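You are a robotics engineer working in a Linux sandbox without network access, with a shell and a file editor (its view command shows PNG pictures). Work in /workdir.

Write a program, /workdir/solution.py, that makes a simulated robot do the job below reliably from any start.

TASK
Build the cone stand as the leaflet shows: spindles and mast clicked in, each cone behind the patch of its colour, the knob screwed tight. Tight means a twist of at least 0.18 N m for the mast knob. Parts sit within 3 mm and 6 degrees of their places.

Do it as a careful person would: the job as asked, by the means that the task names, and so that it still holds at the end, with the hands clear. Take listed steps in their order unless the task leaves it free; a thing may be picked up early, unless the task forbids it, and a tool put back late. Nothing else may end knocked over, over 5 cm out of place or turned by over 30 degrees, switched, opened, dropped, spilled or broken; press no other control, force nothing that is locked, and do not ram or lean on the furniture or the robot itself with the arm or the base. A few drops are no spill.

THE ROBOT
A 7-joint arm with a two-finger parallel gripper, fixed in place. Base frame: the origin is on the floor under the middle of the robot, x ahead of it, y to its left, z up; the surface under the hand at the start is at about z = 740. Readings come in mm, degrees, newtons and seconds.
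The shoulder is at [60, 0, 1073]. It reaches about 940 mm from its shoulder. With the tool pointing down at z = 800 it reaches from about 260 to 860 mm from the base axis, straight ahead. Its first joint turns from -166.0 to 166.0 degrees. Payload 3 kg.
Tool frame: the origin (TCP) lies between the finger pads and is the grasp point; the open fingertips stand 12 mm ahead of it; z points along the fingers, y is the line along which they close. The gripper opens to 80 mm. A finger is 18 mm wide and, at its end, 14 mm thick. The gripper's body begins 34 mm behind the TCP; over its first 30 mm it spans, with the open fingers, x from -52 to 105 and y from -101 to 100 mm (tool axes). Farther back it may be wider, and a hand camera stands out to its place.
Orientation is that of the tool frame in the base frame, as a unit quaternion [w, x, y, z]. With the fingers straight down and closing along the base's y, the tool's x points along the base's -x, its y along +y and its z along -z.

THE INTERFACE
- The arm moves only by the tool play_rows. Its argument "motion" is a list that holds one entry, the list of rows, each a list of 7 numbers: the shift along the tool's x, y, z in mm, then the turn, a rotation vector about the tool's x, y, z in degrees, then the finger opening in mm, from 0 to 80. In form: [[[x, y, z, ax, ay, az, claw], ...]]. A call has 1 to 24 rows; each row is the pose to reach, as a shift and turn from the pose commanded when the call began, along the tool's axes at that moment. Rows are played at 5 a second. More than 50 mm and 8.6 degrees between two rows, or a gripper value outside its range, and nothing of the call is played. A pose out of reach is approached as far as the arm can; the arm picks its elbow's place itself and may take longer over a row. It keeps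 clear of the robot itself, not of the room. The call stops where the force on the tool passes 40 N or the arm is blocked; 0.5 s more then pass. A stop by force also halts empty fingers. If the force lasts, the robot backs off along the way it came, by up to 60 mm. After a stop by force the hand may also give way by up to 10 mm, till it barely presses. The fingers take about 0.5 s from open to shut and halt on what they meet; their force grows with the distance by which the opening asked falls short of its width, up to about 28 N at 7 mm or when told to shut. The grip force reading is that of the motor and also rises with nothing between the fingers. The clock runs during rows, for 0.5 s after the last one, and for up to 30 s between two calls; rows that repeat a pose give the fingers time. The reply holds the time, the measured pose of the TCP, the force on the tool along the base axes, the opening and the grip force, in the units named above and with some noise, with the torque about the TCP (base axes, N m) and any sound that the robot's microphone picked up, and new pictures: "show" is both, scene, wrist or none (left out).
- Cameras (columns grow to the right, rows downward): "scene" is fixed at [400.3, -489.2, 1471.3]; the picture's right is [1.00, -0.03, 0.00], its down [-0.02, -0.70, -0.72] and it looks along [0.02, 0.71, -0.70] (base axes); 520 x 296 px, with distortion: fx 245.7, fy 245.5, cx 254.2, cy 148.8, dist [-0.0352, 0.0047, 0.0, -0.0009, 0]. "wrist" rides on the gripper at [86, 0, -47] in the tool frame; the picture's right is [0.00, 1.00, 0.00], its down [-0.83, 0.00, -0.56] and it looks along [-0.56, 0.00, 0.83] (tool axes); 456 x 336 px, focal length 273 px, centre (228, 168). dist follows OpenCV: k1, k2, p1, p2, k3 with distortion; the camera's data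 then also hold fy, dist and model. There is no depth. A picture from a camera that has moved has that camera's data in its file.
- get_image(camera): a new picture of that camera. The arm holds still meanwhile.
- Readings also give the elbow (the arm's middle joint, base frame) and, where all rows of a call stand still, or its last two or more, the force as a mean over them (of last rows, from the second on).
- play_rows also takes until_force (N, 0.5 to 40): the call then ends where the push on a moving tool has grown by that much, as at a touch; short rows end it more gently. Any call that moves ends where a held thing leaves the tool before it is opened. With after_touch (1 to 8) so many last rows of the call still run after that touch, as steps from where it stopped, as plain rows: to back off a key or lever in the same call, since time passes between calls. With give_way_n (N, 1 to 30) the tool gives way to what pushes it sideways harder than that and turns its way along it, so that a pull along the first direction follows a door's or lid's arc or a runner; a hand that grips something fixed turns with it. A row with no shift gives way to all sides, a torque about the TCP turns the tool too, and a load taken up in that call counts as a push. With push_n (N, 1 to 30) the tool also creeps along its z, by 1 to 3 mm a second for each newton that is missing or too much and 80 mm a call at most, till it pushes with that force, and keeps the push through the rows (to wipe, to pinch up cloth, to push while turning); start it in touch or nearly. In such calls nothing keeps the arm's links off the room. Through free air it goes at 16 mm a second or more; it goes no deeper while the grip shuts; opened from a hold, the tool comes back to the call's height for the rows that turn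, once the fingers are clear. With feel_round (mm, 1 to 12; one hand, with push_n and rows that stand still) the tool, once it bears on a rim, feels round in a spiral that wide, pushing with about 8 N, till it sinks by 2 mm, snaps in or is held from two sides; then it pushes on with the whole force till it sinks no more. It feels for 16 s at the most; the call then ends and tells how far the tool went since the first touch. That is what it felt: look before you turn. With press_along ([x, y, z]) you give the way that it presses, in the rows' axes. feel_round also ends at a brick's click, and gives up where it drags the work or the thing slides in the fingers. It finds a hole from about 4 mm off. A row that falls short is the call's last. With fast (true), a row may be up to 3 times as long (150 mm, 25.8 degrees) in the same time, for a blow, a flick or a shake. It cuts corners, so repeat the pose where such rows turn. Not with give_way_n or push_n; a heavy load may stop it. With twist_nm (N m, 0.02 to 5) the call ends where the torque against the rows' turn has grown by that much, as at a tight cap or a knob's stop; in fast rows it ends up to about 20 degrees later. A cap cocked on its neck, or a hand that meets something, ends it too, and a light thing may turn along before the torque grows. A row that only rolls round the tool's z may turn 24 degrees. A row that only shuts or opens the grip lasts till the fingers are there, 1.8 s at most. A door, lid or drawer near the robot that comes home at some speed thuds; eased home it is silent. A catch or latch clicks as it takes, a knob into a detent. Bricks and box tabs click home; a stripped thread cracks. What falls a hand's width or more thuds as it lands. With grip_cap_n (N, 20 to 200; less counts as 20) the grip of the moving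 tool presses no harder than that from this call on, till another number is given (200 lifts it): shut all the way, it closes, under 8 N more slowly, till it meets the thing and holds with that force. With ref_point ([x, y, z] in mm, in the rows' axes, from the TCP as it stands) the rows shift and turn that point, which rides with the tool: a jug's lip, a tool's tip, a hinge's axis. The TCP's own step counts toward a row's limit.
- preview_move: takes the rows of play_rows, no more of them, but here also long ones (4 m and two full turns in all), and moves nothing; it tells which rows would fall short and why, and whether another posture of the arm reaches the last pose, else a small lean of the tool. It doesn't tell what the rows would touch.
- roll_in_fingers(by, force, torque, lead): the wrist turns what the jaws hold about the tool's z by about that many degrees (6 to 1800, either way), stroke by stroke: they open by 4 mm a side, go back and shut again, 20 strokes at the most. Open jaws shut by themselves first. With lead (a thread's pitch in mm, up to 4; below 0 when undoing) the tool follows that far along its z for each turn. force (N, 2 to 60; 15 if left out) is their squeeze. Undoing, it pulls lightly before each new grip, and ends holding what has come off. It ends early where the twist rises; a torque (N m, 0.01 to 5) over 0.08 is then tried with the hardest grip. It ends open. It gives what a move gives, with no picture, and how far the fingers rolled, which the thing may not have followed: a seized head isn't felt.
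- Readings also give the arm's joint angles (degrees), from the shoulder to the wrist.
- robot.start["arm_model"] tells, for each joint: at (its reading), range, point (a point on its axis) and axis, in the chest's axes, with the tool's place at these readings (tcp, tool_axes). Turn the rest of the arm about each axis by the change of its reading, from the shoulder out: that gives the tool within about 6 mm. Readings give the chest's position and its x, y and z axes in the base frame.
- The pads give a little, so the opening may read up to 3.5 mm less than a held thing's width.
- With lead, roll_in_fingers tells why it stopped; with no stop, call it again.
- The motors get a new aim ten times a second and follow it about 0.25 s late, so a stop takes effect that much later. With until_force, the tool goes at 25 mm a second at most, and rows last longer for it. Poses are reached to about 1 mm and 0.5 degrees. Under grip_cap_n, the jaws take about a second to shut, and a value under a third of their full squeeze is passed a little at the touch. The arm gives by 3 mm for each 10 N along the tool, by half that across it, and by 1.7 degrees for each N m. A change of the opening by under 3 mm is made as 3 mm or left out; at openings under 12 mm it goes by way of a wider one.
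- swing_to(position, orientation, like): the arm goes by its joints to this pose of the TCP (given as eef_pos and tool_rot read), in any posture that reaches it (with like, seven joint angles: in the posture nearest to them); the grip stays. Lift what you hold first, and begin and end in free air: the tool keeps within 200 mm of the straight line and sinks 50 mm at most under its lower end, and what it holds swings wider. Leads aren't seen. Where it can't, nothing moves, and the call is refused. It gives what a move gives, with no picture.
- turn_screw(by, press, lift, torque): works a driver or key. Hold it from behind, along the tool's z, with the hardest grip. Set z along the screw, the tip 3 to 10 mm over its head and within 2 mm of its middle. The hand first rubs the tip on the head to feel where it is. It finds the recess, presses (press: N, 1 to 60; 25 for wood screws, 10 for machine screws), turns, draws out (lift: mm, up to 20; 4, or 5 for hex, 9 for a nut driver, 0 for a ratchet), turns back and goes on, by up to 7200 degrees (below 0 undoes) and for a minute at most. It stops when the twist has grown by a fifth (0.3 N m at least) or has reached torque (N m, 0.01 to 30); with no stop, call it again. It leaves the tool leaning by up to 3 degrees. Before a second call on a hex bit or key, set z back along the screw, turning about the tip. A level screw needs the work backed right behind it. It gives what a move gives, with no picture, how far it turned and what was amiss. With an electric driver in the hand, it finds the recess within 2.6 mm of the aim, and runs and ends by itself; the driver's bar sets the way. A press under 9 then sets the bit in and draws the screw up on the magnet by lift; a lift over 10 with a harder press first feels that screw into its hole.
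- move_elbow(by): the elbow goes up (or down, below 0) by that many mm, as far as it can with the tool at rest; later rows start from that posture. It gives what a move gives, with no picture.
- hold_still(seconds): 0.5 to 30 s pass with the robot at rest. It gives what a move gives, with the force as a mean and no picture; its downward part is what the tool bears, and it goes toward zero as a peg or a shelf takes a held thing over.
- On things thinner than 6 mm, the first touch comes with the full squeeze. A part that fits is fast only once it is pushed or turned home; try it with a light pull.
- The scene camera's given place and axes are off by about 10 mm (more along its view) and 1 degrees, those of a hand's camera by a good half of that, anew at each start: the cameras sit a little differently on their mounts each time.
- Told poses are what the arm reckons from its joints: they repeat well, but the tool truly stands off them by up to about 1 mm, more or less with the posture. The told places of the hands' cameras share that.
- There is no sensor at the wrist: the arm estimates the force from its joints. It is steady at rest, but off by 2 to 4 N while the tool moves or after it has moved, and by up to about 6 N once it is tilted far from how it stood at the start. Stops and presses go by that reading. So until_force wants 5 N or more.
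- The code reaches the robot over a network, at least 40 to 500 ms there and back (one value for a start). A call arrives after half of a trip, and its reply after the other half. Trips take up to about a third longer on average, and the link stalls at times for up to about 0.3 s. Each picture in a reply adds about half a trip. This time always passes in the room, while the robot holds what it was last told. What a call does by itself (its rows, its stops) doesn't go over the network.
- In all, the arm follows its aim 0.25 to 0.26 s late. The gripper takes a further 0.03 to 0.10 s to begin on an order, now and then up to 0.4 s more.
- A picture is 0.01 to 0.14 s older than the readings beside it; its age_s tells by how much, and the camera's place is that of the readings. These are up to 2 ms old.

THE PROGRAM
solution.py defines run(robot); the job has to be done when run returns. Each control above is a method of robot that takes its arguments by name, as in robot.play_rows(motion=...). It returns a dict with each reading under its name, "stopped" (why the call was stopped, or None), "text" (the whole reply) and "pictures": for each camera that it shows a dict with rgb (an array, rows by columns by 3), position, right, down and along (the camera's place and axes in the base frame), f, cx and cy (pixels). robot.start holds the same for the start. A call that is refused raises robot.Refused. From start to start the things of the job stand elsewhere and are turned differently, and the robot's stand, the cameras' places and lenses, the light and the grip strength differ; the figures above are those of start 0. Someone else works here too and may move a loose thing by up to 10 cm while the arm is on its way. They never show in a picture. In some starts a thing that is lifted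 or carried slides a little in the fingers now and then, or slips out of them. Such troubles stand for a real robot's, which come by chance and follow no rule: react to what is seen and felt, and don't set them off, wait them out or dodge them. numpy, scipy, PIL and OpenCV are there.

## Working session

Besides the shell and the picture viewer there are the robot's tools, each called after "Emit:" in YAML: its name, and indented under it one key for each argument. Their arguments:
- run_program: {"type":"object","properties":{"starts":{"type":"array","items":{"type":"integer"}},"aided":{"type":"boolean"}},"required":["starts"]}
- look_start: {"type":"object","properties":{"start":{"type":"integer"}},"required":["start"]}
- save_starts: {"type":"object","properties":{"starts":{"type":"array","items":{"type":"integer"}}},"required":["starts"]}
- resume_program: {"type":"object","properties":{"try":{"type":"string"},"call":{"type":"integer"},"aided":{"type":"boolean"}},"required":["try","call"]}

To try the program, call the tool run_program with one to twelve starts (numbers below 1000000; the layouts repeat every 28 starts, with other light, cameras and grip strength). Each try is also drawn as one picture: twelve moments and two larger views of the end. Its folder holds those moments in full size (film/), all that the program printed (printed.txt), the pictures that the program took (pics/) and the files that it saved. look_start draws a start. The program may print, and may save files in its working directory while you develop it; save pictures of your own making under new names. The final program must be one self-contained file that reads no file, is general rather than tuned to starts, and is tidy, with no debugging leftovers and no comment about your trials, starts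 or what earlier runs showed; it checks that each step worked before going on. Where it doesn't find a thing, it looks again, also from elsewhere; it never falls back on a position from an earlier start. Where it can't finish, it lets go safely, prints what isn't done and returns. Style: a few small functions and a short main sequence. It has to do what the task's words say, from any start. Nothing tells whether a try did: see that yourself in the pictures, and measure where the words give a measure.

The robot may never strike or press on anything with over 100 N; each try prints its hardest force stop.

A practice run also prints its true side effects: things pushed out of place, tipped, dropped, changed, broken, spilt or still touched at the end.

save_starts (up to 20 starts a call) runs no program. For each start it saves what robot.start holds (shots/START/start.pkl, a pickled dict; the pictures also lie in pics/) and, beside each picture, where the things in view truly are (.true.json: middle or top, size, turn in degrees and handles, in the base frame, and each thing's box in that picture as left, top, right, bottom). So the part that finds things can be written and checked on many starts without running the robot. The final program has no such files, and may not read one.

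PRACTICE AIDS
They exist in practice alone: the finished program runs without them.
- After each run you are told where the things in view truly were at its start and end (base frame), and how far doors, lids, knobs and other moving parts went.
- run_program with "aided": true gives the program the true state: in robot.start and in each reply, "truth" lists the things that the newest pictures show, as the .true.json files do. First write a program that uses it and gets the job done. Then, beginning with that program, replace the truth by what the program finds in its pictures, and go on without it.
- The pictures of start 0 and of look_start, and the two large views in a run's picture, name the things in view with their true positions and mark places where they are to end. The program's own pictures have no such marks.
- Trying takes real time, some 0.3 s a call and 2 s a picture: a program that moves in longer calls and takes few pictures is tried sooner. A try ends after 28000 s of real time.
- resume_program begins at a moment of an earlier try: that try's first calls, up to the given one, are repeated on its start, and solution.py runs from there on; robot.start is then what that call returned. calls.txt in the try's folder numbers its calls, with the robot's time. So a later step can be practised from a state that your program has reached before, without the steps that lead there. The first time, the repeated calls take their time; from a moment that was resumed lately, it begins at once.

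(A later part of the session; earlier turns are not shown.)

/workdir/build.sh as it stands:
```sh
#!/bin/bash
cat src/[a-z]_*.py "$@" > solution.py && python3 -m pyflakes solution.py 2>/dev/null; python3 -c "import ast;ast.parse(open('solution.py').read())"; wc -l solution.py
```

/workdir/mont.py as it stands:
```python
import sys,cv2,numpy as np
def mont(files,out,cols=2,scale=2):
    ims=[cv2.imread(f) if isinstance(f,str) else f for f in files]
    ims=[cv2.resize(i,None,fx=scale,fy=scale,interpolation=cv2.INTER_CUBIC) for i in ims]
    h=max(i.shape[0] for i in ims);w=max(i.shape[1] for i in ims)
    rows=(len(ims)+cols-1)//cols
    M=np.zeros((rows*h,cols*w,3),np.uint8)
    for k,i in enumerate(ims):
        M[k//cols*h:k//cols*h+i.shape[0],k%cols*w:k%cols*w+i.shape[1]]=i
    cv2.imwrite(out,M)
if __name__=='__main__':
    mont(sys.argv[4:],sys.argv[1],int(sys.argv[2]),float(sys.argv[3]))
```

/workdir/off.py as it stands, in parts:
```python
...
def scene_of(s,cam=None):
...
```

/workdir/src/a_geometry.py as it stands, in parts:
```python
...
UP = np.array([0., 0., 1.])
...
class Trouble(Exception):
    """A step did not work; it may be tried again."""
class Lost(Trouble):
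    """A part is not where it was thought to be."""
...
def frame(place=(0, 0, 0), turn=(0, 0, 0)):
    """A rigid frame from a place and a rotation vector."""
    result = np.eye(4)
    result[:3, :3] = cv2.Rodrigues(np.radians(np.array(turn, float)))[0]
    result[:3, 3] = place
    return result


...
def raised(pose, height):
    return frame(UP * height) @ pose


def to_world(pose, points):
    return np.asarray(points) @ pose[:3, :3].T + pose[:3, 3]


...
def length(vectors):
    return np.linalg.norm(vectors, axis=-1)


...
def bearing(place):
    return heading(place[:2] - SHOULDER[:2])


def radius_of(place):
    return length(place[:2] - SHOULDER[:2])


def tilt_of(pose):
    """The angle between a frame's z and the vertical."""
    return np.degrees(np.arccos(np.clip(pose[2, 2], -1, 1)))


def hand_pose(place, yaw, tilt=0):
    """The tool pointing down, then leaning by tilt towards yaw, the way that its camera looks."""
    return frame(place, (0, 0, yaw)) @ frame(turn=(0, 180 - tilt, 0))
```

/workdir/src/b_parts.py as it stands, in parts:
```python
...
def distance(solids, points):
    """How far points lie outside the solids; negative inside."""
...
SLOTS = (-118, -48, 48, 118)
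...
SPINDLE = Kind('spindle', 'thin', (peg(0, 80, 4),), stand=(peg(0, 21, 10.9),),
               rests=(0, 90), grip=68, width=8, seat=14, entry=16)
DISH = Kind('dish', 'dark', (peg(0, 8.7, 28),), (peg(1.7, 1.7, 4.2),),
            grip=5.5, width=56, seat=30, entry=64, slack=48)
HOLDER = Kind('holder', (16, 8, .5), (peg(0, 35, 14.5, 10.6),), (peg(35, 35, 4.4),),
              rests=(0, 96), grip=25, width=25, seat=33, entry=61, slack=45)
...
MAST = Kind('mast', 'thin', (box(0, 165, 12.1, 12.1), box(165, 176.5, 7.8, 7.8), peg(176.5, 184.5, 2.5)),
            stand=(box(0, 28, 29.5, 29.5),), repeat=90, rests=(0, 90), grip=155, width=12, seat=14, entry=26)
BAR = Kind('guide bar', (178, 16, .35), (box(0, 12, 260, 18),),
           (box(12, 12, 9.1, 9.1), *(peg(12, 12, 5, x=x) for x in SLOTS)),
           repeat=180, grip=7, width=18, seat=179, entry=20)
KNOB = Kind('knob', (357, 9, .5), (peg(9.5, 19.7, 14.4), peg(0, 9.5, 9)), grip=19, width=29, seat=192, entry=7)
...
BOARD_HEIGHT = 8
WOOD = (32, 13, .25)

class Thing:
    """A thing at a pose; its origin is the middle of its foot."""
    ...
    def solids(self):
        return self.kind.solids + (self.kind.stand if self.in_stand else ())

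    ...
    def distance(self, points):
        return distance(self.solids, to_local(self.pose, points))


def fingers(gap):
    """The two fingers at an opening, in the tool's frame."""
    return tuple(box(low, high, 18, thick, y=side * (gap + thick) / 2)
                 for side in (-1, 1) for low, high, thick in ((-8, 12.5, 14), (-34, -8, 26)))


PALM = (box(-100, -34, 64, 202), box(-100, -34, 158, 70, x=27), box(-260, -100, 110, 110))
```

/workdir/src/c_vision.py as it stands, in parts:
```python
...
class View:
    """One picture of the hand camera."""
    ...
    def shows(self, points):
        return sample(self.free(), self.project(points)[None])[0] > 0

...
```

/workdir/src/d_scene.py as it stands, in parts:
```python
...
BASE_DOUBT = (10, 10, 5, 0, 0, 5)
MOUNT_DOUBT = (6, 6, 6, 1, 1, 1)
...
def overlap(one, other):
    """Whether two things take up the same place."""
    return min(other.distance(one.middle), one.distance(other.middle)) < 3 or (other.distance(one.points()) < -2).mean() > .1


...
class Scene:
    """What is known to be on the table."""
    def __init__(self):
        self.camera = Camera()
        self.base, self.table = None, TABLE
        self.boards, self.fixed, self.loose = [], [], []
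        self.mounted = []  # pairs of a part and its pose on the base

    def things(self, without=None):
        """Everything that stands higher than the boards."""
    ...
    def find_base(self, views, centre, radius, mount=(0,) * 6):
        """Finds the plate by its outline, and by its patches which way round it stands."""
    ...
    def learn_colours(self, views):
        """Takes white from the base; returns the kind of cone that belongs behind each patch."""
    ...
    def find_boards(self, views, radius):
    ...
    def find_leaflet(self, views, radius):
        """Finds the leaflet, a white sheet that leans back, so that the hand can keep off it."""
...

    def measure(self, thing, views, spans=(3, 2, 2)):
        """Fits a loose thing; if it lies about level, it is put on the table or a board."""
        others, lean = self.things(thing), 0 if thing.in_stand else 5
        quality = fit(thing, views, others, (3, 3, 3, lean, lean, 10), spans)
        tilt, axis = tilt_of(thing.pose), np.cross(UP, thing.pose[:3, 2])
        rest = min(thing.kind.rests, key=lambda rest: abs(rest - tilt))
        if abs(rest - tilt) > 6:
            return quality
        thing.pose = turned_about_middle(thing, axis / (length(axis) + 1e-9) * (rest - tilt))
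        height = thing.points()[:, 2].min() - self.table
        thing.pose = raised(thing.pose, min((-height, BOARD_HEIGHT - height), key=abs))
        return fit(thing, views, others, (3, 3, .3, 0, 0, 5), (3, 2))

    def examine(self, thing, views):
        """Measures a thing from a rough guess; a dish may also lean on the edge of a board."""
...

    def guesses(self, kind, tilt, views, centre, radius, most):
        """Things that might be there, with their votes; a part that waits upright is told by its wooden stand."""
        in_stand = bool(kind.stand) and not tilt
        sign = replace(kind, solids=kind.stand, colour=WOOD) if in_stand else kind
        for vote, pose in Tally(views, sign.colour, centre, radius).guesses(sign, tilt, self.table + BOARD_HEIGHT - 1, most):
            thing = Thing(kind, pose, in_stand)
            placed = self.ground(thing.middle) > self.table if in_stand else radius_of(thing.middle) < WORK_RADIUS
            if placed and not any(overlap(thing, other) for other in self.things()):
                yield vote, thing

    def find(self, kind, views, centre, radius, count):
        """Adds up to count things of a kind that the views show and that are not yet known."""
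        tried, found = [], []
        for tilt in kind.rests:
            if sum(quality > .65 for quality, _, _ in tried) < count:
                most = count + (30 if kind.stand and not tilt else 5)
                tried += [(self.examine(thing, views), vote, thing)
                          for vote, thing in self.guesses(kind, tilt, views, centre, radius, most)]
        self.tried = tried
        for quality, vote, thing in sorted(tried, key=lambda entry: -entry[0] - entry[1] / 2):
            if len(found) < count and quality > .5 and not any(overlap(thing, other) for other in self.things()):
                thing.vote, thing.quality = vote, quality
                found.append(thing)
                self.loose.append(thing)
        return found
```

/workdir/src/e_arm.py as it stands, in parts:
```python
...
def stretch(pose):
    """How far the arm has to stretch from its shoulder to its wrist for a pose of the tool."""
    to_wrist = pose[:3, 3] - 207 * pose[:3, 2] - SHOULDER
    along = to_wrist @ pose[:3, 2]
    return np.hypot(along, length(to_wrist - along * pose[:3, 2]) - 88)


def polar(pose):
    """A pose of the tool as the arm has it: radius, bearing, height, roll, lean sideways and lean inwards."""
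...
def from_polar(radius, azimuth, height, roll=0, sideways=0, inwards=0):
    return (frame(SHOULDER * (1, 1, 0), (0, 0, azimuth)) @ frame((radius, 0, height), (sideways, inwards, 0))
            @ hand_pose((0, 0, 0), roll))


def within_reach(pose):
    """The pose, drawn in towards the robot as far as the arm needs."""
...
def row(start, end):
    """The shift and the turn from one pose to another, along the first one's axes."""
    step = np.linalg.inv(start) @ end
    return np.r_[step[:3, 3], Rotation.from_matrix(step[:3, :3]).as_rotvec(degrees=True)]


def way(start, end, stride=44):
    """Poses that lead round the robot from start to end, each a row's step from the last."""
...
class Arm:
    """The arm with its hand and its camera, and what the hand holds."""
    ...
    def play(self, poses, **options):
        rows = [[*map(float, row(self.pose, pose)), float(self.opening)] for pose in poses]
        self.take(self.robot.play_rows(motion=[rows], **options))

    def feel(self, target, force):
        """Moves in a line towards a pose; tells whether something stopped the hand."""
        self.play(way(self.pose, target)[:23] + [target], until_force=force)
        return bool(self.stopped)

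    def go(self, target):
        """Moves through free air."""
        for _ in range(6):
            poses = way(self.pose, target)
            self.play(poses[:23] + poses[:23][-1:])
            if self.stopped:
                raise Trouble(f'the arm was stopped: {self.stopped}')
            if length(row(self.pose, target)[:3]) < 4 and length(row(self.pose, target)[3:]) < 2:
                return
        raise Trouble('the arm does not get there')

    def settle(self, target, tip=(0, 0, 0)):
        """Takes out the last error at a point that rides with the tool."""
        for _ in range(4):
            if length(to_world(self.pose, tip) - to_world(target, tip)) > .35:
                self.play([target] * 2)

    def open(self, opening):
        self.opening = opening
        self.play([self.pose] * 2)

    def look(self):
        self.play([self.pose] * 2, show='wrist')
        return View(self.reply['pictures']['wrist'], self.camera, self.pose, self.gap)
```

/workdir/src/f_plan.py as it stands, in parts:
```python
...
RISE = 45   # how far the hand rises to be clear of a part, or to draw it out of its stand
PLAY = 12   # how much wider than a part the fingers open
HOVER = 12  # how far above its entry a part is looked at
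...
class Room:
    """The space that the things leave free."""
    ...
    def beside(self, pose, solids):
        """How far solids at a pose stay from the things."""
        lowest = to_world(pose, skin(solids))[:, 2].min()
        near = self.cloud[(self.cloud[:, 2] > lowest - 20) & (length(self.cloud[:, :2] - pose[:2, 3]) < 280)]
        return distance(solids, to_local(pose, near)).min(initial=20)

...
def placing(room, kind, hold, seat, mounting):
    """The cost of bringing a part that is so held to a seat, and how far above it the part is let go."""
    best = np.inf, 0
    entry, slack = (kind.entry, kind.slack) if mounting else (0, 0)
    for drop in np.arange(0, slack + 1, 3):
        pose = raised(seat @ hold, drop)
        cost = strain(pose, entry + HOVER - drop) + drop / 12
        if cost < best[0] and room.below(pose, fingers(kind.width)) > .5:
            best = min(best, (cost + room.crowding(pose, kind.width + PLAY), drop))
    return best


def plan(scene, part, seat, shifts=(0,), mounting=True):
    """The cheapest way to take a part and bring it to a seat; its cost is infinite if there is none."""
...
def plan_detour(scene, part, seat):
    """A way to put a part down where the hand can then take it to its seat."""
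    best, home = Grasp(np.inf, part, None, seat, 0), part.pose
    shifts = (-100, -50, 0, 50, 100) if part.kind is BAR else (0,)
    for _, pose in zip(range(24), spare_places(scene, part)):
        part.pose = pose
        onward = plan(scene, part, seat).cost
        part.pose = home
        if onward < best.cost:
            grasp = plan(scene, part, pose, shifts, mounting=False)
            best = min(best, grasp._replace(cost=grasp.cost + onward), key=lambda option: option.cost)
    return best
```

```bash
cd /workdir && python3 - <<'E'
p='/workdir/src/f_plan.py'; s=open(p).read()
s=s.replace('''        onward = plan(scene, part, seat).cost
''','''        onward = plan(scene, part, seat).cost + length((pose - home)[:3, 3]) / 80
''')
open(p,'w').write(s)

p='/workdir/src/e_arm.py'; s=open(p).read()
a=s.index("    def feel(self")
s=s[:a]+'''    def go(self, target):
        """Moves through free air."""
        for attempt in range(6):
            miss = row(self.pose, target)
            if max(length(miss[:3]), 2 * length(miss[3:])) < (4 if attempt else 1):
                return
            poses = way(self.pose, target)[:23]
            self.play(poses + poses[-1:])
            if self.stopped:
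                raise Trouble(f'the arm was stopped: {self.stopped}')
        raise Trouble('the arm does not get there')

    def settle(self, target, tip=(0, 0, 0)):
        """Takes out the last error at a point that rides with the tool."""
        for _ in range(4):
            if length(to_world(self.pose, tip) - to_world(target, tip)) > .35:
                self.play([target] * 2)

    def feel(self, target, force=7):
        """Moves slowly to a pose; tells whether the hand met something on the way."""
        stride = max(1.5, length(row(self.pose, target)[:3]) / 20)
        self.play(way(self.pose, target, stride)[:23] + [target], until_force=force)
        return bool(self.stopped)

    def push(self, force, **options):
        """Pushes straight down, then eases off."""
        self.play([self.pose] * 10, push_n=force, press_along=[float(-v) for v in self.pose[2, :3]], **options)
        self.play([raised(self.pose, .3 * max(0, self.reply['wrist_force'][2] - 2))] * 2)

    def rise(self, height):
        self.go(within_reach(raised(self.pose, height)))

    def open(self, opening):
        self.opening = opening
        self.play([self.pose] * 2)

    def look(self):
        self.play([self.pose] * 2, show='wrist')
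        return View(self.reply['pictures']['wrist'], self.camera, self.pose, self.gap)
'''
open(p,'w').write(s)

p='/workdir/src/d_scene.py'; s=open(p).read()
s=s.replace("        self.mounted = []  # pairs of a part and its pose on the base\n","        self.mounted = []  # pairs of a part and its pose on the base\n        self.missing = []  # the kind of each part that has yet to be found\n")
s=s.replace('''    def guesses(self, kind''','''    def confirm(self, thing, views, doubt=(3, 3, .3, 0, 0, 3), beside=()):
        """Corrects a thing's pose from new views; tells whether they show it there."""
        before = thing.pose
        if fit(thing, views, [*self.things(thing), *beside], doubt, (8, 5, 3, 2)) > .45:
            return True
        thing.pose = before
        return False

    def guesses(self, kind''')
a=s.index("    def find(self, kind")
s=s[:a]+'''    def find(self, kind, views, centre, radius):
        """Takes up the missing parts of a kind that the views show."""
        tried, count = [], self.missing.count(kind)
        for tilt in kind.rests:
            if sum(quality > .65 for quality, _, _ in tried) < count:
                most = count + (30 if kind.stand and not tilt else 5)
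                tried += [(self.examine(thing, views), vote, thing)
                          for vote, thing in self.guesses(kind, tilt, views, centre, radius, most)]
        for quality, _, thing in sorted(tried, key=lambda entry: -entry[0] - entry[1] / 2):
            if kind in self.missing and quality > .5 and not any(overlap(thing, other) for other in self.things()):
                self.missing.remove(kind)
                self.loose.append(thing)

    def find_missing(self, views, centre, radius):
        for kind in dict.fromkeys(self.missing):
            self.find(kind, views, centre, radius)

    def forget(self, part):
        self.loose = [thing for thing in self.loose if thing is not part]
        self.mounted = [pair for pair in self.mounted if pair[0] is not part]
        self.missing.append(part.kind)
'''
s=s.replace("        return best\n\n    def measure","\n    def measure")
open(p,'w').write(s)
E
cat > src/g_look.py <<'E'


# ---------------------------------------------------------------- looking round

def travel(arm, scene, target):
    """Goes up, across and down to a pose, crossing at the lowest height that clears everything."""
    room, hand = Room(scene), PALM + fingers(max(arm.opening, arm.gap))

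    def clear(pose):
        return room.beside(pose, hand) > 14 and (not arm.held or room.beside(pose @ arm.in_hand, arm.held.solids) > 11)

    lowest = max(arm.pose[2, 3], target[2, 3])
    for height in np.arange(lowest, max(lowest + 1, 1180), 20):
        ends = [within_reach(raised(pose, height - pose[2, 3])) for pose in (arm.pose, target)]
        if all(clear(pose) for pose in (ends[0], *way(*ends, 12))):
            break
    for pose in (*ends, target):
        arm.go(pose)


def look_from(arm, scene, poses):
    views = []
    for pose in poses:
        travel(arm, scene, within_reach(pose))
        views.append(arm.look())
    return views


def sweep(arm, scene, shift=0):
    """Pictures of the whole table round the base, from an outer and an inner arc."""
    azimuths = bearing(scene.base.middle) + shift + np.arange(-50, 51, 20)
    return look_from(arm, scene, [*(from_polar(745, azimuth, 1050, 180, 0, -27) for azimuth in azimuths),
                                  *(from_polar(475, azimuth, 1065, 0, 0, 12) for azimuth in azimuths[::-1])])


def look_round(arm, scene, place, height, rolls=(-60, 20, 100, 180)):
    """Pictures of a place from all sides."""
    radius = np.clip(radius_of(place), 380, 740)
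    return look_from(arm, scene, [from_polar(radius, bearing(place), height, roll) for roll in rolls])


def seek_base(arm, scene):
    """Swings the camera over the table, from where the hand is, till the base shows."""
    start, views = bearing(arm.pose[:3, 3]), []
    for turn in (0, 25, 50, -25, -50, 75, 100, -75, 12, 37, -12, -37):
        azimuth = np.clip(start - np.copysign(1, start) * turn, -140, 140)
        views += look_from(arm, scene, [from_polar(665, azimuth, 1090, 180, 0, -27)])
        if scene.find_base(views[-2:], arm.pose[:3, 3], 400, MOUNT_DOUBT):
            return
    raise Trouble('the base is not in sight')


def survey(arm, scene):
    """Finds the base, sets the camera right by it and finds all else; returns the cone for each slot."""
    seek_base(arm, scene)
    views = sweep(arm, scene) + look_round(arm, scene, scene.base.middle, 1025)
    if not scene.find_base(views, scene.base.middle, 220, MOUNT_DOUBT):
        raise Trouble('the base cannot be measured')
    close = look_round(arm, scene, scene.base.middle, 925, (180, 100, 20, -60))
    fit(scene.base, views + close, [], BASE_DOUBT, (3, 2, 2), mount=MOUNT_DOUBT)
    scene.table = scene.base.pose[2, 3]
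    cones = scene.learn_colours(views + close)
    scene.find_boards(views, 650)
    scene.missing = [*cones.values(), MAST, *[HOLDER] * 4, *[SPINDLE] * 4, *[DISH] * 4, BAR, KNOB]
    scene.find_missing(views, scene.base.middle, 650)
    scene.find_leaflet(views, 750)
    return cones


def take_stock(arm, scene, place):
    """Looks again at the things round a place, and farther afield for what is missing."""
    views = look_round(arm, scene, place, 1030)
    for thing in [thing for thing in scene.loose if length((thing.middle - place)[:2]) < 200]:
        if not scene.confirm(thing, views):
            scene.forget(thing)
    scene.find_missing(views, place, 300)
    for shift in (10, -5):
        if scene.missing:
            views += sweep(arm, scene, shift)
            scene.find_missing(views, scene.base.middle, 650)


def follow_base(arm, scene):
    """Finds the base again after it has been moved."""
    views = look_round(arm, scene, scene.base.middle, 1060)
    if not scene.confirm(scene.base, views) and not scene.find_base(views, scene.base.middle, 300):
        raise Trouble('the base is not in sight')
E
cat > src/h_skills.py <<'E'


# ---------------------------------------------------------------- handling

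def pick(arm, scene, grasp):
    """Takes a part, after a last look at it, and lifts it."""
    part, expected = grasp.part, grasp.part.middle
    arm.opening = min(80, part.kind.width + PLAY)
    travel(arm, scene, raised(part.pose @ grasp.hold, RISE))
    if not scene.confirm(part, [arm.look()]):
        raise Lost(part)
    if length(part.middle - expected) > 4:
        raise Trouble(f'the {part.kind.name} has shifted')
    pose = part.pose @ grasp.hold
    arm.go(raised(pose, RISE))
    if arm.feel(pose):
        if arm.pose[2, 3] > pose[2, 3] + 2:
            raise Lost(part)
        pose = raised(pose, arm.pose[2, 3] - pose[2, 3] + 1.5)
    arm.settle(pose)
    arm.open(0)
    if not -5 < arm.gap - part.kind.width < 5:
        raise Lost(part)
    scene.loose.remove(part)
    if part.in_stand:
        scene.fixed.append(Thing(replace(part.kind, solids=part.kind.stand), part.pose))
    arm.held, part.in_stand = part, False
    arm.in_hand = np.linalg.inv(arm.pose) @ part.pose
    arm.in_hand[1, 3] -= to_world(arm.in_hand, (grasp.hold[0, 3] * (part.kind is BAR), 0, part.kind.grip))[1]
    if arm.feel(raised(arm.pose, RISE), 20):
        raise Trouble(f'the {part.kind.name} does not come free')


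def measure_in_hand(arm, scene, view):
    """Fits the held part, which may have slid or turned between the fingers."""
    part = arm.held
    quality = fit(part, [view], scene.things(), (2, .4, 2, .7, 3, 1), (8, 5, 3, 2), axes=arm.pose)
    if quality > .35:
        arm.in_hand = np.linalg.inv(arm.pose) @ part.pose
    return quality


def carrying_to(arm, seat, height):
    """The pose of the tool that has the held part so high above a seat."""
    return raised(seat, height) @ np.linalg.inv(arm.in_hand)


def let_go(arm):
    part, arm.held = arm.held, None
    arm.open(min(80, part.kind.width + PLAY))
    return part


def set_down(arm, scene, seat):
    """Puts the held part on a free place."""
    travel(arm, scene, carrying_to(arm, seat, 25))
    measure_in_hand(arm, scene, arm.look())
    arm.go(carrying_to(arm, seat, 12))
    arm.feel(carrying_to(arm, seat, -1), 6)
    part = let_go(arm)
    part.pose = seat
    scene.loose.append(part)
    arm.rise(RISE)


def insert(arm, scene, on_base, drop):
    """Brings the held part over its place on the base and lowers it, feeling for the way in if it bears."""
    kind = arm.held.kind
    inside = max(drop + 4, kind.entry - 10) if kind is not KNOB else kind.entry + 2
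    for _ in range(4):
        travel(arm, scene, carrying_to(arm, scene.base.pose @ on_base, kind.entry + HOVER))
        view = arm.look()
        measure_in_hand(arm, scene, view)
        if not scene.confirm(scene.base, [view], (2, 2, .3, 0, 0, 1), [arm.held]):
            follow_base(arm, scene)
            continue
        seat = scene.base.pose @ on_base
        arm.go(carrying_to(arm, seat, kind.entry + 5))
        arm.settle(carrying_to(arm, seat, kind.entry + 5), arm.in_hand[:3, 3])
        if arm.feel(carrying_to(arm, seat, drop or -1)) and (arm.held.pose - seat)[2, 3] > inside:
            arm.push(8, feel_round=3)
        if (arm.held.pose - seat)[2, 3] <= inside:
            return
    raise Trouble(f'the {kind.name} does not go in')


def press_top(arm, part):
    """Presses a standing part down with the shut fingers till it clicks."""
    top = to_world(part.pose, UP * part.kind.solids[-1].high)
    edge = (np.clip(-30 * arm.pose[2, 0], -7, 7), 0, 12.5)
    above = frame(top + 8 * UP - to_world(arm.pose, edge)) @ arm.pose
    arm.rise(above[2, 3] - arm.pose[2, 3] + 4)
    arm.open(0)
    arm.go(above)
    arm.feel(raised(above, -10))
    for force in (20, 30, 30):
        if not arm.clicked:
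            arm.push(force)
    arm.rise(10)


def screw_tight(arm):
    """Turns the knob till the twist reaches the torque."""
    for _ in range(8):
        arm.take(arm.robot.roll_in_fingers(by=1080, force=15, torque=TIGHT, lead=1))
        if 'torque' in str(arm.stopped):
            return
    raise Trouble('the knob does not get tight')


def is_seated(scene, part, views):
    """Whether the views show a mounted part at its place."""
    others = scene.things(part)
    seen = Thing(part.kind, part.pose)
    quality = fit(seen, views, others, (1.5, 1.5, 3, 2, 2, 2), (4, 3, 2))
    return quality > .4 and length(seen.middle - part.middle) < 3


def mount(arm, scene, grasp):
    """Takes a part, puts it in its place on the base, makes it fast and checks it."""
    part, on_base = grasp.part, np.linalg.inv(scene.base.pose) @ grasp.seat
    pick(arm, scene, grasp)
    arm.clicked = False
    insert(arm, scene, on_base, grasp.drop)
    if part.kind.stand and not arm.clicked:
        arm.push(16)
    scene.mounted.append((part, on_base))
    if part.kind is KNOB:
        arm.held = None
        screw_tight(arm)
        arm.opening = arm.gap
        arm.open(part.kind.width + PLAY)
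    else:
        let_go(arm)
    part.pose = scene.base.pose @ on_base
    if part.kind.stand and not arm.clicked:
        press_top(arm, part)
        if not arm.clicked:
            raise Trouble(f'the {part.kind.name} does not click')
    arm.opening = min(80, part.kind.width + 2 * PLAY) if arm.opening == 0 else arm.opening
    arm.rise(max(20, scene.base.pose[2, 3] + part.kind.seat + part.kind.entry + part.kind.grip + 20 - arm.pose[2, 3], RISE))
    if not is_seated(scene, part, [arm.look()]):
        print('NOT SEATED?')
E
cat > src/i_main.py <<'E'


# ---------------------------------------------------------------- the job

def leaflet_steps(scene, cones):
    """The leaflet's steps, each a list of parts and their places along the base, the farthest first."""
    slots = sorted(SLOTS, key=lambda x: -radius_of(to_world(scene.base.pose, (x, 0, 0))))
    rows = [[(kind, x) for x in slots] for kind in (SPINDLE, DISH, HOLDER)]
    return [*rows, [(cones[x], x) for x in slots], [(MAST, 0)], [(BAR, 0)], [(KNOB, 0)]]


def advance(arm, scene, step):
    """Mounts one part of a step, or else puts one where it can be taken better."""
    for planner in (plan, plan_detour):
        for kind, x in step:
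            seat = scene.base.pose @ frame((x, 0, kind.seat))
            grasps = [planner(scene, part, seat) for part in scene.loose if part.kind is kind]
            grasp = min(grasps, key=lambda grasp: grasp.cost, default=None)
            if grasp and grasp.cost < np.inf:
                if planner is plan:
                    mount(arm, scene, grasp)
                    step.remove((kind, x))
                else:
                    pick(arm, scene, grasp)
                    set_down(arm, scene, grasp.seat)
                return
    raise Trouble(f'no {step[0][0].name} can be brought to its place')


def recover(arm, scene, trouble):
    """Frees the hand and takes stock after something went wrong."""
    if arm.held:
        raise trouble
    place = trouble.part.middle if isinstance(trouble, Lost) else arm.pose[:3, 3]
    if isinstance(trouble, Lost):
        scene.forget(trouble.part)
    arm.open(max(arm.opening, min(80, arm.gap + PLAY)))
    arm.rise(RISE)
    take_stock(arm, scene, place)


def work_off(arm, scene, step):
    setbacks = 0
    while step:
        try:
            advance(arm, scene, step)
        except Trouble as trouble:
            setbacks += 1
            if setbacks > 5:
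                raise
            print(f'Trying again: {trouble}.')
            recover(arm, scene, trouble)


def run(robot):
    scene = Scene()
    arm = Arm(robot, scene.camera)
    steps = []
    try:
        steps = leaflet_steps(scene, survey(arm, scene))
        if scene.missing:
            take_stock(arm, scene, scene.base.middle)
        for step in steps:
            work_off(arm, scene, step)
        print('The cone stand is built.')
    except (Trouble, robot.Refused) as trouble:
        print(f'Stopped: {trouble}. Not done:', ', '.join(kind.name for step in steps for kind, _ in step) or 'everything')
E
sed -i 's/^WOOD = (32, 13, .25)/WOOD = (32, 13, .25)\nTIGHT = .26  # N m for the knob, with a margin over the 0.18 asked for/' src/b_parts.py
cat > tail_dbg.py <<'E'


# ================= development logging =================
import pickle, time, sys, traceback
np.set_printoptions(precision=1, suppress=True, linewidth=200)
LOG, EV, G = [], open('ev.txt', 'w'), {'n': 0, 'truth': [], 'tag': 'survey'}
NM = {'base': 'cone stand base', 'dish': 'cone dish', 'holder': 'cone holder', 'cone': 'overlock cone', 'spindle': 'spindle', 'mast': 'square mast', 'guide bar': 'thread guide bar', 'knob': 'mast knob'}
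def ev(*a): print(f"[{G['n']}]", *a, file=EV, flush=True)
def vs(t):
    T = [x for x in G['truth'] if x['name'] == NM.get(t.kind.name)]
    if not T: return ''
    x = min(T, key=lambda x: length(x['centre'] - t.middle))
    return f"true{x['centre'] - t.middle} T{x['tilt']}" if length(x['centre'] - t.middle) < 120 else ''
def pk(t): return (t.kind.name, t.kind.colour, [tuple(s) for s in t.kind.solids], t.pose, t.in_stand)
_take = Arm.take
def take(self, r):
    G['n'] += 1; G['arm'] = self
    if 'truth' in r and r.get('pictures'): G['truth'] = r['truth']
    if r.get('stopped') or r.get('heard'): ev('   ', str(r.get('stopped'))[:70], r.get('heard') or '', r['eef_pos'], 'F', r['wrist_force'], 'gap', r['finger_gap'])
    _take(self, r)
Arm.take = take
_look = Arm.look
def look(self):
    v = _look(self); r = self.reply; sc = G.get('scene')
    LOG.append(dict(n=G['n'], tag=G['tag'], pic=r['pictures']['wrist'], truth=r.get('truth'), tool=self.pose, gap=self.gap, error=self.camera.error, white=self.camera.white,
                    things=[pk(t) for t in sc.things()] if sc else [], held=pk(self.held) if self.held else None, boards=[pk(t) for t in sc.boards] if sc else []))
    return v
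Arm.look = look
_fit = fit
def fit(thing, views, *a, **k):
    m, R = thing.middle, thing.pose; q = _fit(thing, views, *a, **k); who = sys._getframe(1).f_code.co_name
    if who in ('confirm', 'measure_in_hand', 'is_seated', 'survey'):
        ax = k.get('axes', np.eye(4))
        ev(' ', who, thing.kind.name, f'#{len(LOG)-1} q{q:.2f}', (thing.middle - m) @ ax[:3, :3], Rotation.from_matrix(thing.pose[:3, :3] @ R[:3, :3].T).as_rotvec(degrees=True) @ ax[:3, :3], vs(thing))
    return q
_pick = pick
def pick(arm, scene, g):
    a, p = polar(g.part.pose @ g.hold), raised(g.seat @ g.hold, g.drop); b = polar(p); G['tag'] = g.part.kind.name
    ev(f"{g.part.kind.name.upper()} t={arm.reply['t']} at{g.part.middle} T{tilt_of(g.part.pose):.0f} c{g.cost:.1f} tilt{180-tilt_of(g.hold):.0f} r{a[0]:.0f}/{a[3]:.0f}>{b[0]:.0f}/{b[3]:.0f} s{stretch(g.part.pose@g.hold):.0f}/{stretch(p):.0f} d{g.drop:.0f}", np.round(arm.reply['joint angles']))
    _pick(arm, scene, g); ev('  gap', arm.gap)
pick.__name__ = 'pick'
_push = Arm.push
def push(self, force, **k):
    z = self.pose[:3, 3].copy(); _push(self, force, **k); ev('  push', force, k, self.pose[:3, 3] - z, 'F after', self.reply['wrist_force'], 'clicked', self.clicked)
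Arm.push = push
_insert = insert
def insert(arm, scene, on_base, drop):
    _insert(arm, scene, on_base, drop); ev('  in', (arm.held.pose - scene.base.pose @ on_base)[:3, 3], arm.reply['wrist_force'])
_init = Scene.__init__
def init(self): _init(self); G['scene'] = self
Scene.__init__ = init
_print = print
def print(*a, **k):
    if 'file' not in k: _print(f"[{G['n']}] ##", *a, file=EV, flush=True)
    _print(*a, **k)
_run = run
def run(robot):
    try: _run(robot)
    finally: pickle.dump(LOG, open('log.pkl', 'wb')); ev('end', G['arm'].reply['t'], round(time.process_time()))
E
./build.sh tail_dbg.py
```

```text
1208 solution.py
```

Emit:
run_program:
  starts: [1,20]
  aided: true

```text
start 1: the program crashed; ended at 0 s after 0 calls; force stops 0; side effects: none; picture: runs/013_start1/film.png
truly, at the start (base frame, mm): cone stand base middle [607.0, 258.0, 760.0], turned -118.0 degrees; cone dish middle [211.0, 527.0, 750.0], turned 40.0 degrees; cone holder middle [412.0, 550.0, 765.0], turned -139.0 degrees; overlock cone middle [743.0, 153.0, 798.0], turned -43.0 degrees; cone dish middle [255.0, 357.0, 752.0], turned 101.0 degrees; cone holder middle [360.0, 535.0, 765.0], turned -132.0 degrees; overlock cone middle [675.0, 80.0, 798.0], turned -43.0 degrees; cone dish middle [299.0, 504.0, 752.0], turned -45.0 degrees; cone holder middle [242.0, 463.0, 765.0], turned -150.0 degrees; overlock cone middle [809.0, 92.0, 798.0], turned -43.0 degrees; cone dish middle [382.0, 350.0, 750.0], turned 45.0 degrees; cone holder middle [467.0, 488.0, 765.0], turned -7.0 degrees; overlock cone middle [756.0, 30.0, 798.0], turned 82.0 degrees; thread guide bar middle [827.0, 0.0, 754.0], turned 47.0 degrees; square mast middle [826.0, 176.0, 840.0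], turned -43.0 degrees; mast knob middle [659.0, -5.0, 758.0], turned -43.0 degrees
truly, at the end (base frame, mm): cone stand base middle [607.0, 258.0, 760.0], turned -118.0 degrees; cone dish middle [211.0, 527.0, 750.0], turned 40.0 degrees; cone holder middle [412.0, 550.0, 765.0], turned -139.0 degrees; overlock cone middle [743.0, 153.0, 798.0], turned -43.0 degrees; cone dish middle [255.0, 357.0, 752.0], turned 101.0 degrees; cone holder middle [360.0, 535.0, 765.0], turned -132.0 degrees; overlock cone middle [675.0, 80.0, 798.0], turned -43.0 degrees; cone dish middle [299.0, 504.0, 752.0], turned -45.0 degrees; cone holder middle [242.0, 463.0, 765.0], turned -150.0 degrees; overlock cone middle [809.0, 92.0, 798.0], turned -43.0 degrees; cone dish middle [382.0, 350.0, 750.0], turned 45.0 degrees; cone holder middle [467.0, 488.0, 765.0], turned -7.0 degrees; overlock cone middle [756.0, 30.0, 798.0], turned 82.0 degrees; thread guide bar middle [827.0, 0.0, 754.0], turned 47.0 degrees; square mast middle [826.0, 176.0, 840.0], turned -43.0 degrees; mast knob middle [659.0, -5.0, 758.0], turned -43.0 degrees
Traceback (most recent call last):
  File "solution.py", line 1207, in run
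    try: _run(robot)
         ~~~~^^^^^^^
  File "solution.py", line 1142, in run
    steps = leaflet_steps(scene, survey(arm, scene))
                                 ~~~~~~^^^^^^^^^^^^
  File "solution.py", line 907, in survey
    seek_base(arm, scene)
    ~~~~~~~~~^^^^^^^^^^^^
  File "solution.py", line 899, in seek_base
    views += look_from(arm, scene, [from_polar(665, azimuth, 1090, 180, 0, -27)])
             ~~~~~~~~~^^^^^^^^^^^^^^^^^^^^^^^^^^^^^^^^^^^^^^^^^^^^^^^^^^^^^^^^^^^
  File "solution.py", line 876, in look_from
    travel(arm, scene, within_reach(pose))
    ~~~~~~^^^^^^^^^^^^^^^^^^^^^^^^^^^^^^^^
  File "solution.py", line 859, in travel
    room, hand = Room(scene), PALM + fingers(max(arm.opening, arm.gap))
                 ~~~~^^^^^^^
  File "solution.py", line 745, in __init__
    self.cloud = np.concatenate([thing.points() for thing in scene.things(without)])
                 ~~~~~~~~~~~~~~^^^^^^^^^^^^^^^^^^^^^^^^^^^^^^^^^^^^^^^^^^^^^^^^^^^^^
ValueError: need at least one array to concatenate

start 20: the program crashed; ended at 0 s after 0 calls; force stops 0; side effects: none; picture: runs/013_start20/film.png
truly, at the start (base frame, mm): cone stand base middle [592.0, 268.0, 760.0], turned 35.0 degrees; cone dish middle [181.0, 465.0, 752.0], turned 127.0 degrees; cone holder middle [245.0, 541.0, 765.0], turned -124.0 degrees; overlock cone middle [724.0, 154.0, 798.0], turned -40.0 degrees; cone dish middle [307.0, 613.0, 752.0], turned -141.0 degrees; cone holder middle [379.0, 571.0, 765.0], turned 169.0 degrees; overlock cone middle [659.0, 78.0, 798.0], turned -40.0 degrees; cone dish middle [291.0, 485.0, 752.0], turned -118.0 degrees; cone holder middle [482.0, 474.0, 765.0], turned -129.0 degrees; overlock cone middle [792.0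, 95.0, 798.0], turned -40.0 degrees; cone dish middle [363.0, 441.0, 752.0], turned -45.0 degrees; cone holder middle [417.0, 358.0, 752.0], turned 38.0 degrees; overlock cone middle [728.0, 19.0, 798.0], turned -40.0 degrees; thread guide bar middle [814.0, 5.0, 754.0], turned 50.0 degrees; spindle middle [375.0, 636.0, 788.0], turned -45.0 degrees; spindle middle [415.0, 596.0, 788.0], turned -45.0 degrees
truly, at the end (base frame, mm): cone stand base middle [592.0, 268.0, 760.0], turned 35.0 degrees; cone dish middle [181.0, 465.0, 752.0], turned 127.0 degrees; cone holder middle [245.0, 541.0, 765.0], turned -124.0 degrees; overlock cone middle [724.0, 154.0, 798.0], turned -40.0 degrees; cone dish middle [307.0, 613.0, 752.0], turned -141.0 degrees; cone holder middle [379.0, 571.0, 765.0], turned 169.0 degrees; overlock cone middle [659.0, 78.0, 798.0], turned -40.0 degrees; cone dish middle [291.0, 485.0, 752.0], turned -118.0 degrees; cone holder middle [482.0, 474.0, 765.0], turned -129.0 degrees; overlock cone middle [792.0, 95.0, 798.0], turned -40.0 degrees; cone dish middle [363.0, 441.0, 752.0], turned -45.0 degrees; cone holder middle [417.0, 358.0, 752.0], turned 38.0 degrees; overlock cone middle [728.0, 19.0, 798.0], turned -40.0 degrees; thread guide bar middle [814.0, 5.0, 754.0], turned 50.0 degrees; spindle middle [375.0, 636.0, 788.0], turned -45.0 degrees; spindle middle [415.0, 596.0, 788.0], turned -45.0 degrees
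Traceback (most recent call last):
  File "solution.py", line 1207, in run
    try: _run(robot)
         ~~~~^^^^^^^
  File "solution.py", line 1142, in run
    steps = leaflet_steps(scene, survey(arm, scene))
                                 ~~~~~~^^^^^^^^^^^^
  File "solution.py", line 907, in survey
    seek_base(arm, scene)
    ~~~~~~~~~^^^^^^^^^^^^
  File "solution.py", line 899, in seek_base
    views += look_from(arm, scene, [from_polar(665, azimuth, 1090, 180, 0, -27)])
             ~~~~~~~~~^^^^^^^^^^^^^^^^^^^^^^^^^^^^^^^^^^^^^^^^^^^^^^^^^^^^^^^^^^^
  File "solution.py", line 876, in look_from
    travel(arm, scene, within_reach(pose))
    ~~~~~~^^^^^^^^^^^^^^^^^^^^^^^^^^^^^^^^
  File "solution.py", line 859, in travel
    room, hand = Room(scene), PALM + fingers(max(arm.opening, arm.gap))
                 ~~~~^^^^^^^
  File "solution.py", line 745, in __init__
    self.cloud = np.concatenate([thing.points() for thing in scene.things(without)])
                 ~~~~~~~~~~~~~~^^^^^^^^^^^^^^^^^^^^^^^^^^^^^^^^^^^^^^^^^^^^^^^^^^^^^
ValueError: need at least one array to concatenate
```

```bash
cd /workdir && sed -i 's/self.cloud = np.concatenate(\[thing.points() for thing in scene.things(without)\])/self.cloud = np.concatenate([np.zeros((0, 3)), *(thing.points() for thing in scene.things(without))])/' src/f_plan.py && cat > mock.py <<'E'
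from off import *
import off
class R:
    class Refused(Exception): pass
    def __init__(s,sc):
        s.T=hand_pose((450,200,1000),0); s.gap=80; s.sc=sc; s.n=0; s.t=0; s.start=s.rep(); s.hold=None
    def rep(s,**k):
        q=np.roll(Rotation.from_matrix(s.T[:3,:3]).as_quat(),1)
        return dict(dict(eef_pos=s.T[:3,3].round(1),tool_rot=q.round(3),finger_gap=s.gap,stopped=None,wrist_force=[0,0,0],t=s.t,pictures={'wrist':dict(rgb=np.zeros((336,456,3),np.uint8),position=to_world(s.T,(86,0,-48)),right=s.T[:3,1],down=s.T[:3,:3]@[-.827,0,-.562],along=s.T[:3,:3]@[-.562,0,.827],f=273,cx=228,cy=168)},**{'joint angles':[0]*7}),**k)
    def play_rows(s,motion,**k):
        rows=motion[0]; assert 1<=len(rows)<=24; s.n+=1; prev=s.T; T0=s.T
        for r in rows:
            T=T0@frame(r[:3],r[3:6]); d=row(prev,T); assert length(d[:3])<=50 and length(d[3:])<=8.6,d; prev=T
            if stretch(T)>718: print('stretch',stretch(T))
        s.T=T; s.t+=len(rows)*.2+.7; g=rows[-1][6]
        if g==0 and s.gap>0 and s.hold is None:
            near=[p for p in s.sc.loose if p.distance(s.T[None,:3,3])[0]<8]; s.hold=near[0].kind.width if near else 0
        if g>0: s.hold=None
        s.gap=g if g else s.hold
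        return s.rep(heard='snap') if k.get('push_n',0)>=20 else s.rep()
    def roll_in_fingers(s,**k): s.gap=37; s.hold=None; return s.rep(stopped='torque')
for n in sys.argv[1:]:
    sc=scene_of(n); off.fit=lambda *a,**k:.9; off.Scene=lambda:sc
    def survey(arm,scene):
        sweep(arm,scene); look_round(arm,scene,scene.base.middle,1025); return sc.cones
    off.survey=survey; r=R(sc); t0=time.time(); run(r); print(n,r.n,'calls',round(r.t),'s sim',round(time.time()-t0),'s cpu')
E
export OMP_NUM_THREADS=1; python3 mock.py 14 2>&1 | tail -20
```

```text
The cone stand is built.
14 376 calls 772 s sim 23 s cpu
```

```bash
cd /workdir && ./build.sh tail_dbg.py
```

```text
1208 solution.py
```

Emit:
run_program:
  starts: [1,20]
  aided: true

```text
start 1: the program ran to its end; ended at 784 s after 379 calls; force stops 0; side effects: creel holder is still touched; picture: runs/014_start1/film.png
truly, at the start (base frame, mm): cone stand base middle [607.0, 258.0, 760.0], turned -118.0 degrees; cone dish middle [211.0, 527.0, 750.0], turned 40.0 degrees; cone holder middle [412.0, 550.0, 765.0], turned -139.0 degrees; overlock cone middle [743.0, 153.0, 798.0], turned -43.0 degrees; cone dish middle [255.0, 357.0, 752.0], turned 101.0 degrees; cone holder middle [360.0, 535.0, 765.0], turned -132.0 degrees; overlock cone middle [675.0, 80.0, 798.0], turned -43.0 degrees; cone dish middle [299.0, 504.0, 752.0], turned -45.0 degrees; cone holder middle [242.0, 463.0, 765.0], turned -150.0 degrees; overlock cone middle [809.0, 92.0, 798.0], turned -43.0 degrees; cone dish middle [382.0, 350.0, 750.0], turned 45.0 degrees; cone holder middle [467.0, 488.0, 765.0], turned -7.0 degrees; overlock cone middle [756.0, 30.0, 798.0], turned 82.0 degrees;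 thread guide bar middle [827.0, 0.0, 754.0], turned 47.0 degrees; square mast middle [826.0, 176.0, 840.0], turned -43.0 degrees; mast knob middle [659.0, -5.0, 758.0], turned -43.0 degrees
truly, at the end (base frame, mm): cone stand base middle [607.0, 258.0, 760.0], turned -118.0 degrees; cone dish middle [629.0, 300.0, 774.0], turned -74.0 degrees; cone holder middle [585.0, 215.0, 790.0], turned -108.0 degrees; overlock cone middle [743.0, 153.0, 798.0], turned -43.0 degrees; cone dish middle [552.0, 153.0, 774.0], turned 117.0 degrees; cone holder middle [629.0, 301.0, 790.0], turned -119.0 degrees; overlock cone middle [675.0, 80.0, 798.0], turned -43.0 degrees; cone dish middle [661.0, 362.0, 774.0], turned -133.0 degrees; cone holder middle [549.0, 194.0, 889.0], turned -139.0 degrees; overlock cone middle [809.0, 92.0, 798.0], turned -43.0 degrees; cone dish middle [585.0, 215.0, 774.0], turned 16.0 degrees; cone holder middle [662.0, 363.0, 790.0], turned -15.0 degrees; overlock cone middle [756.0, 30.0, 798.0], turned 82.0 degrees; thread guide bar middle [827.0, 0.0, 754.0], turned 47.0 degrees; spindle middle [585.0, 215.0, 794.0], turned -84.0 degrees; spindle middle [629.0, 300.0, 794.0], turned -79.0 degrees
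Trying again: the dish is not where it was.
Trying again: the holder is not where it was.
Trying again: the arm does not get there.
Stopped: the arm does not get there. Not done: holder, cone, cone, cone, cone, mast, guide bar, knob

start 20: the program ran to its end; ended at 398 s after 186 calls; force stops 0; side effects: none; picture: runs/014_start20/film.png
truly, at the start (base frame, mm): cone stand base middle [592.0, 268.0, 760.0], turned 35.0 degrees; cone dish middle [181.0, 465.0, 752.0], turned 127.0 degrees; cone holder middle [245.0, 541.0, 765.0], turned -124.0 degrees; overlock cone middle [724.0, 154.0, 798.0], turned -40.0 degrees; cone dish middle [307.0, 613.0, 752.0], turned -141.0 degrees; cone holder middle [379.0, 571.0, 765.0], turned 169.0 degrees; overlock cone middle [659.0, 78.0, 798.0], turned -40.0 degrees; cone dish middle [291.0, 485.0, 752.0], turned -118.0 degrees; cone holder middle [482.0, 474.0, 765.0], turned -129.0 degrees; overlock cone middle [792.0, 95.0, 798.0], turned -40.0 degrees; cone dish middle [363.0, 441.0, 752.0], turned -45.0 degrees; cone holder middle [417.0, 358.0, 752.0], turned 38.0 degrees; overlock cone middle [728.0, 19.0, 798.0], turned -40.0 degrees; thread guide bar middle [814.0, 5.0, 754.0], turned 50.0 degrees; spindle middle [375.0, 636.0, 788.0], turned -45.0 degrees; spindle middle [415.0, 596.0, 788.0], turned -45.0 degrees
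truly, at the end (base frame, mm): cone stand base middle [592.0, 268.0, 760.0], turned 35.0 degrees; cone dish middle [181.0, 465.0, 752.0], turned 126.0 degrees; cone holder middle [245.0, 541.0, 765.0], turned -124.0 degrees; overlock cone middle [724.0, 154.0, 798.0], turned -40.0 degrees; cone dish middle [307.0, 613.0, 752.0], turned -141.0 degrees; cone holder middle [379.0, 571.0, 765.0], turned 169.0 degrees; overlock cone middle [659.0, 78.0, 798.0], turned -40.0 degrees; cone dish middle [291.0, 485.0, 752.0], turned -118.0 degrees; cone holder middle [482.0, 474.0, 765.0], turned -130.0 degrees; cone dish middle [363.0, 441.0, 752.0], turned -45.0 degrees; cone holder middle [417.0, 358.0, 752.0], turned 38.0 degrees; overlock cone middle [728.0, 19.0, 798.0], turned -40.0 degrees; spindle middle [551.0, 328.0, 753.0], turned -144.0 degrees; spindle middle [553.0, 241.0, 794.0], turned -76.0 degrees; spindle middle [632.0, 295.0, 794.0], turned -60.0 degrees; spindle middle [689.0, 335.0, 794.0], turned -60.0 degrees
Trying again: the spindle is not where it was.
Trying again: no spindle can be brought to its place.
Trying again: no spindle can be brought to its place.
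Trying again: no spindle can be brought to its place.
Trying again: no spindle can be brought to its place.
Stopped: no spindle can be brought to its place. Not done: spindle, dish, dish, dish, dish, holder, holder, holder, holder, cone, cone, cone, cone, mast, guide bar, knob
```

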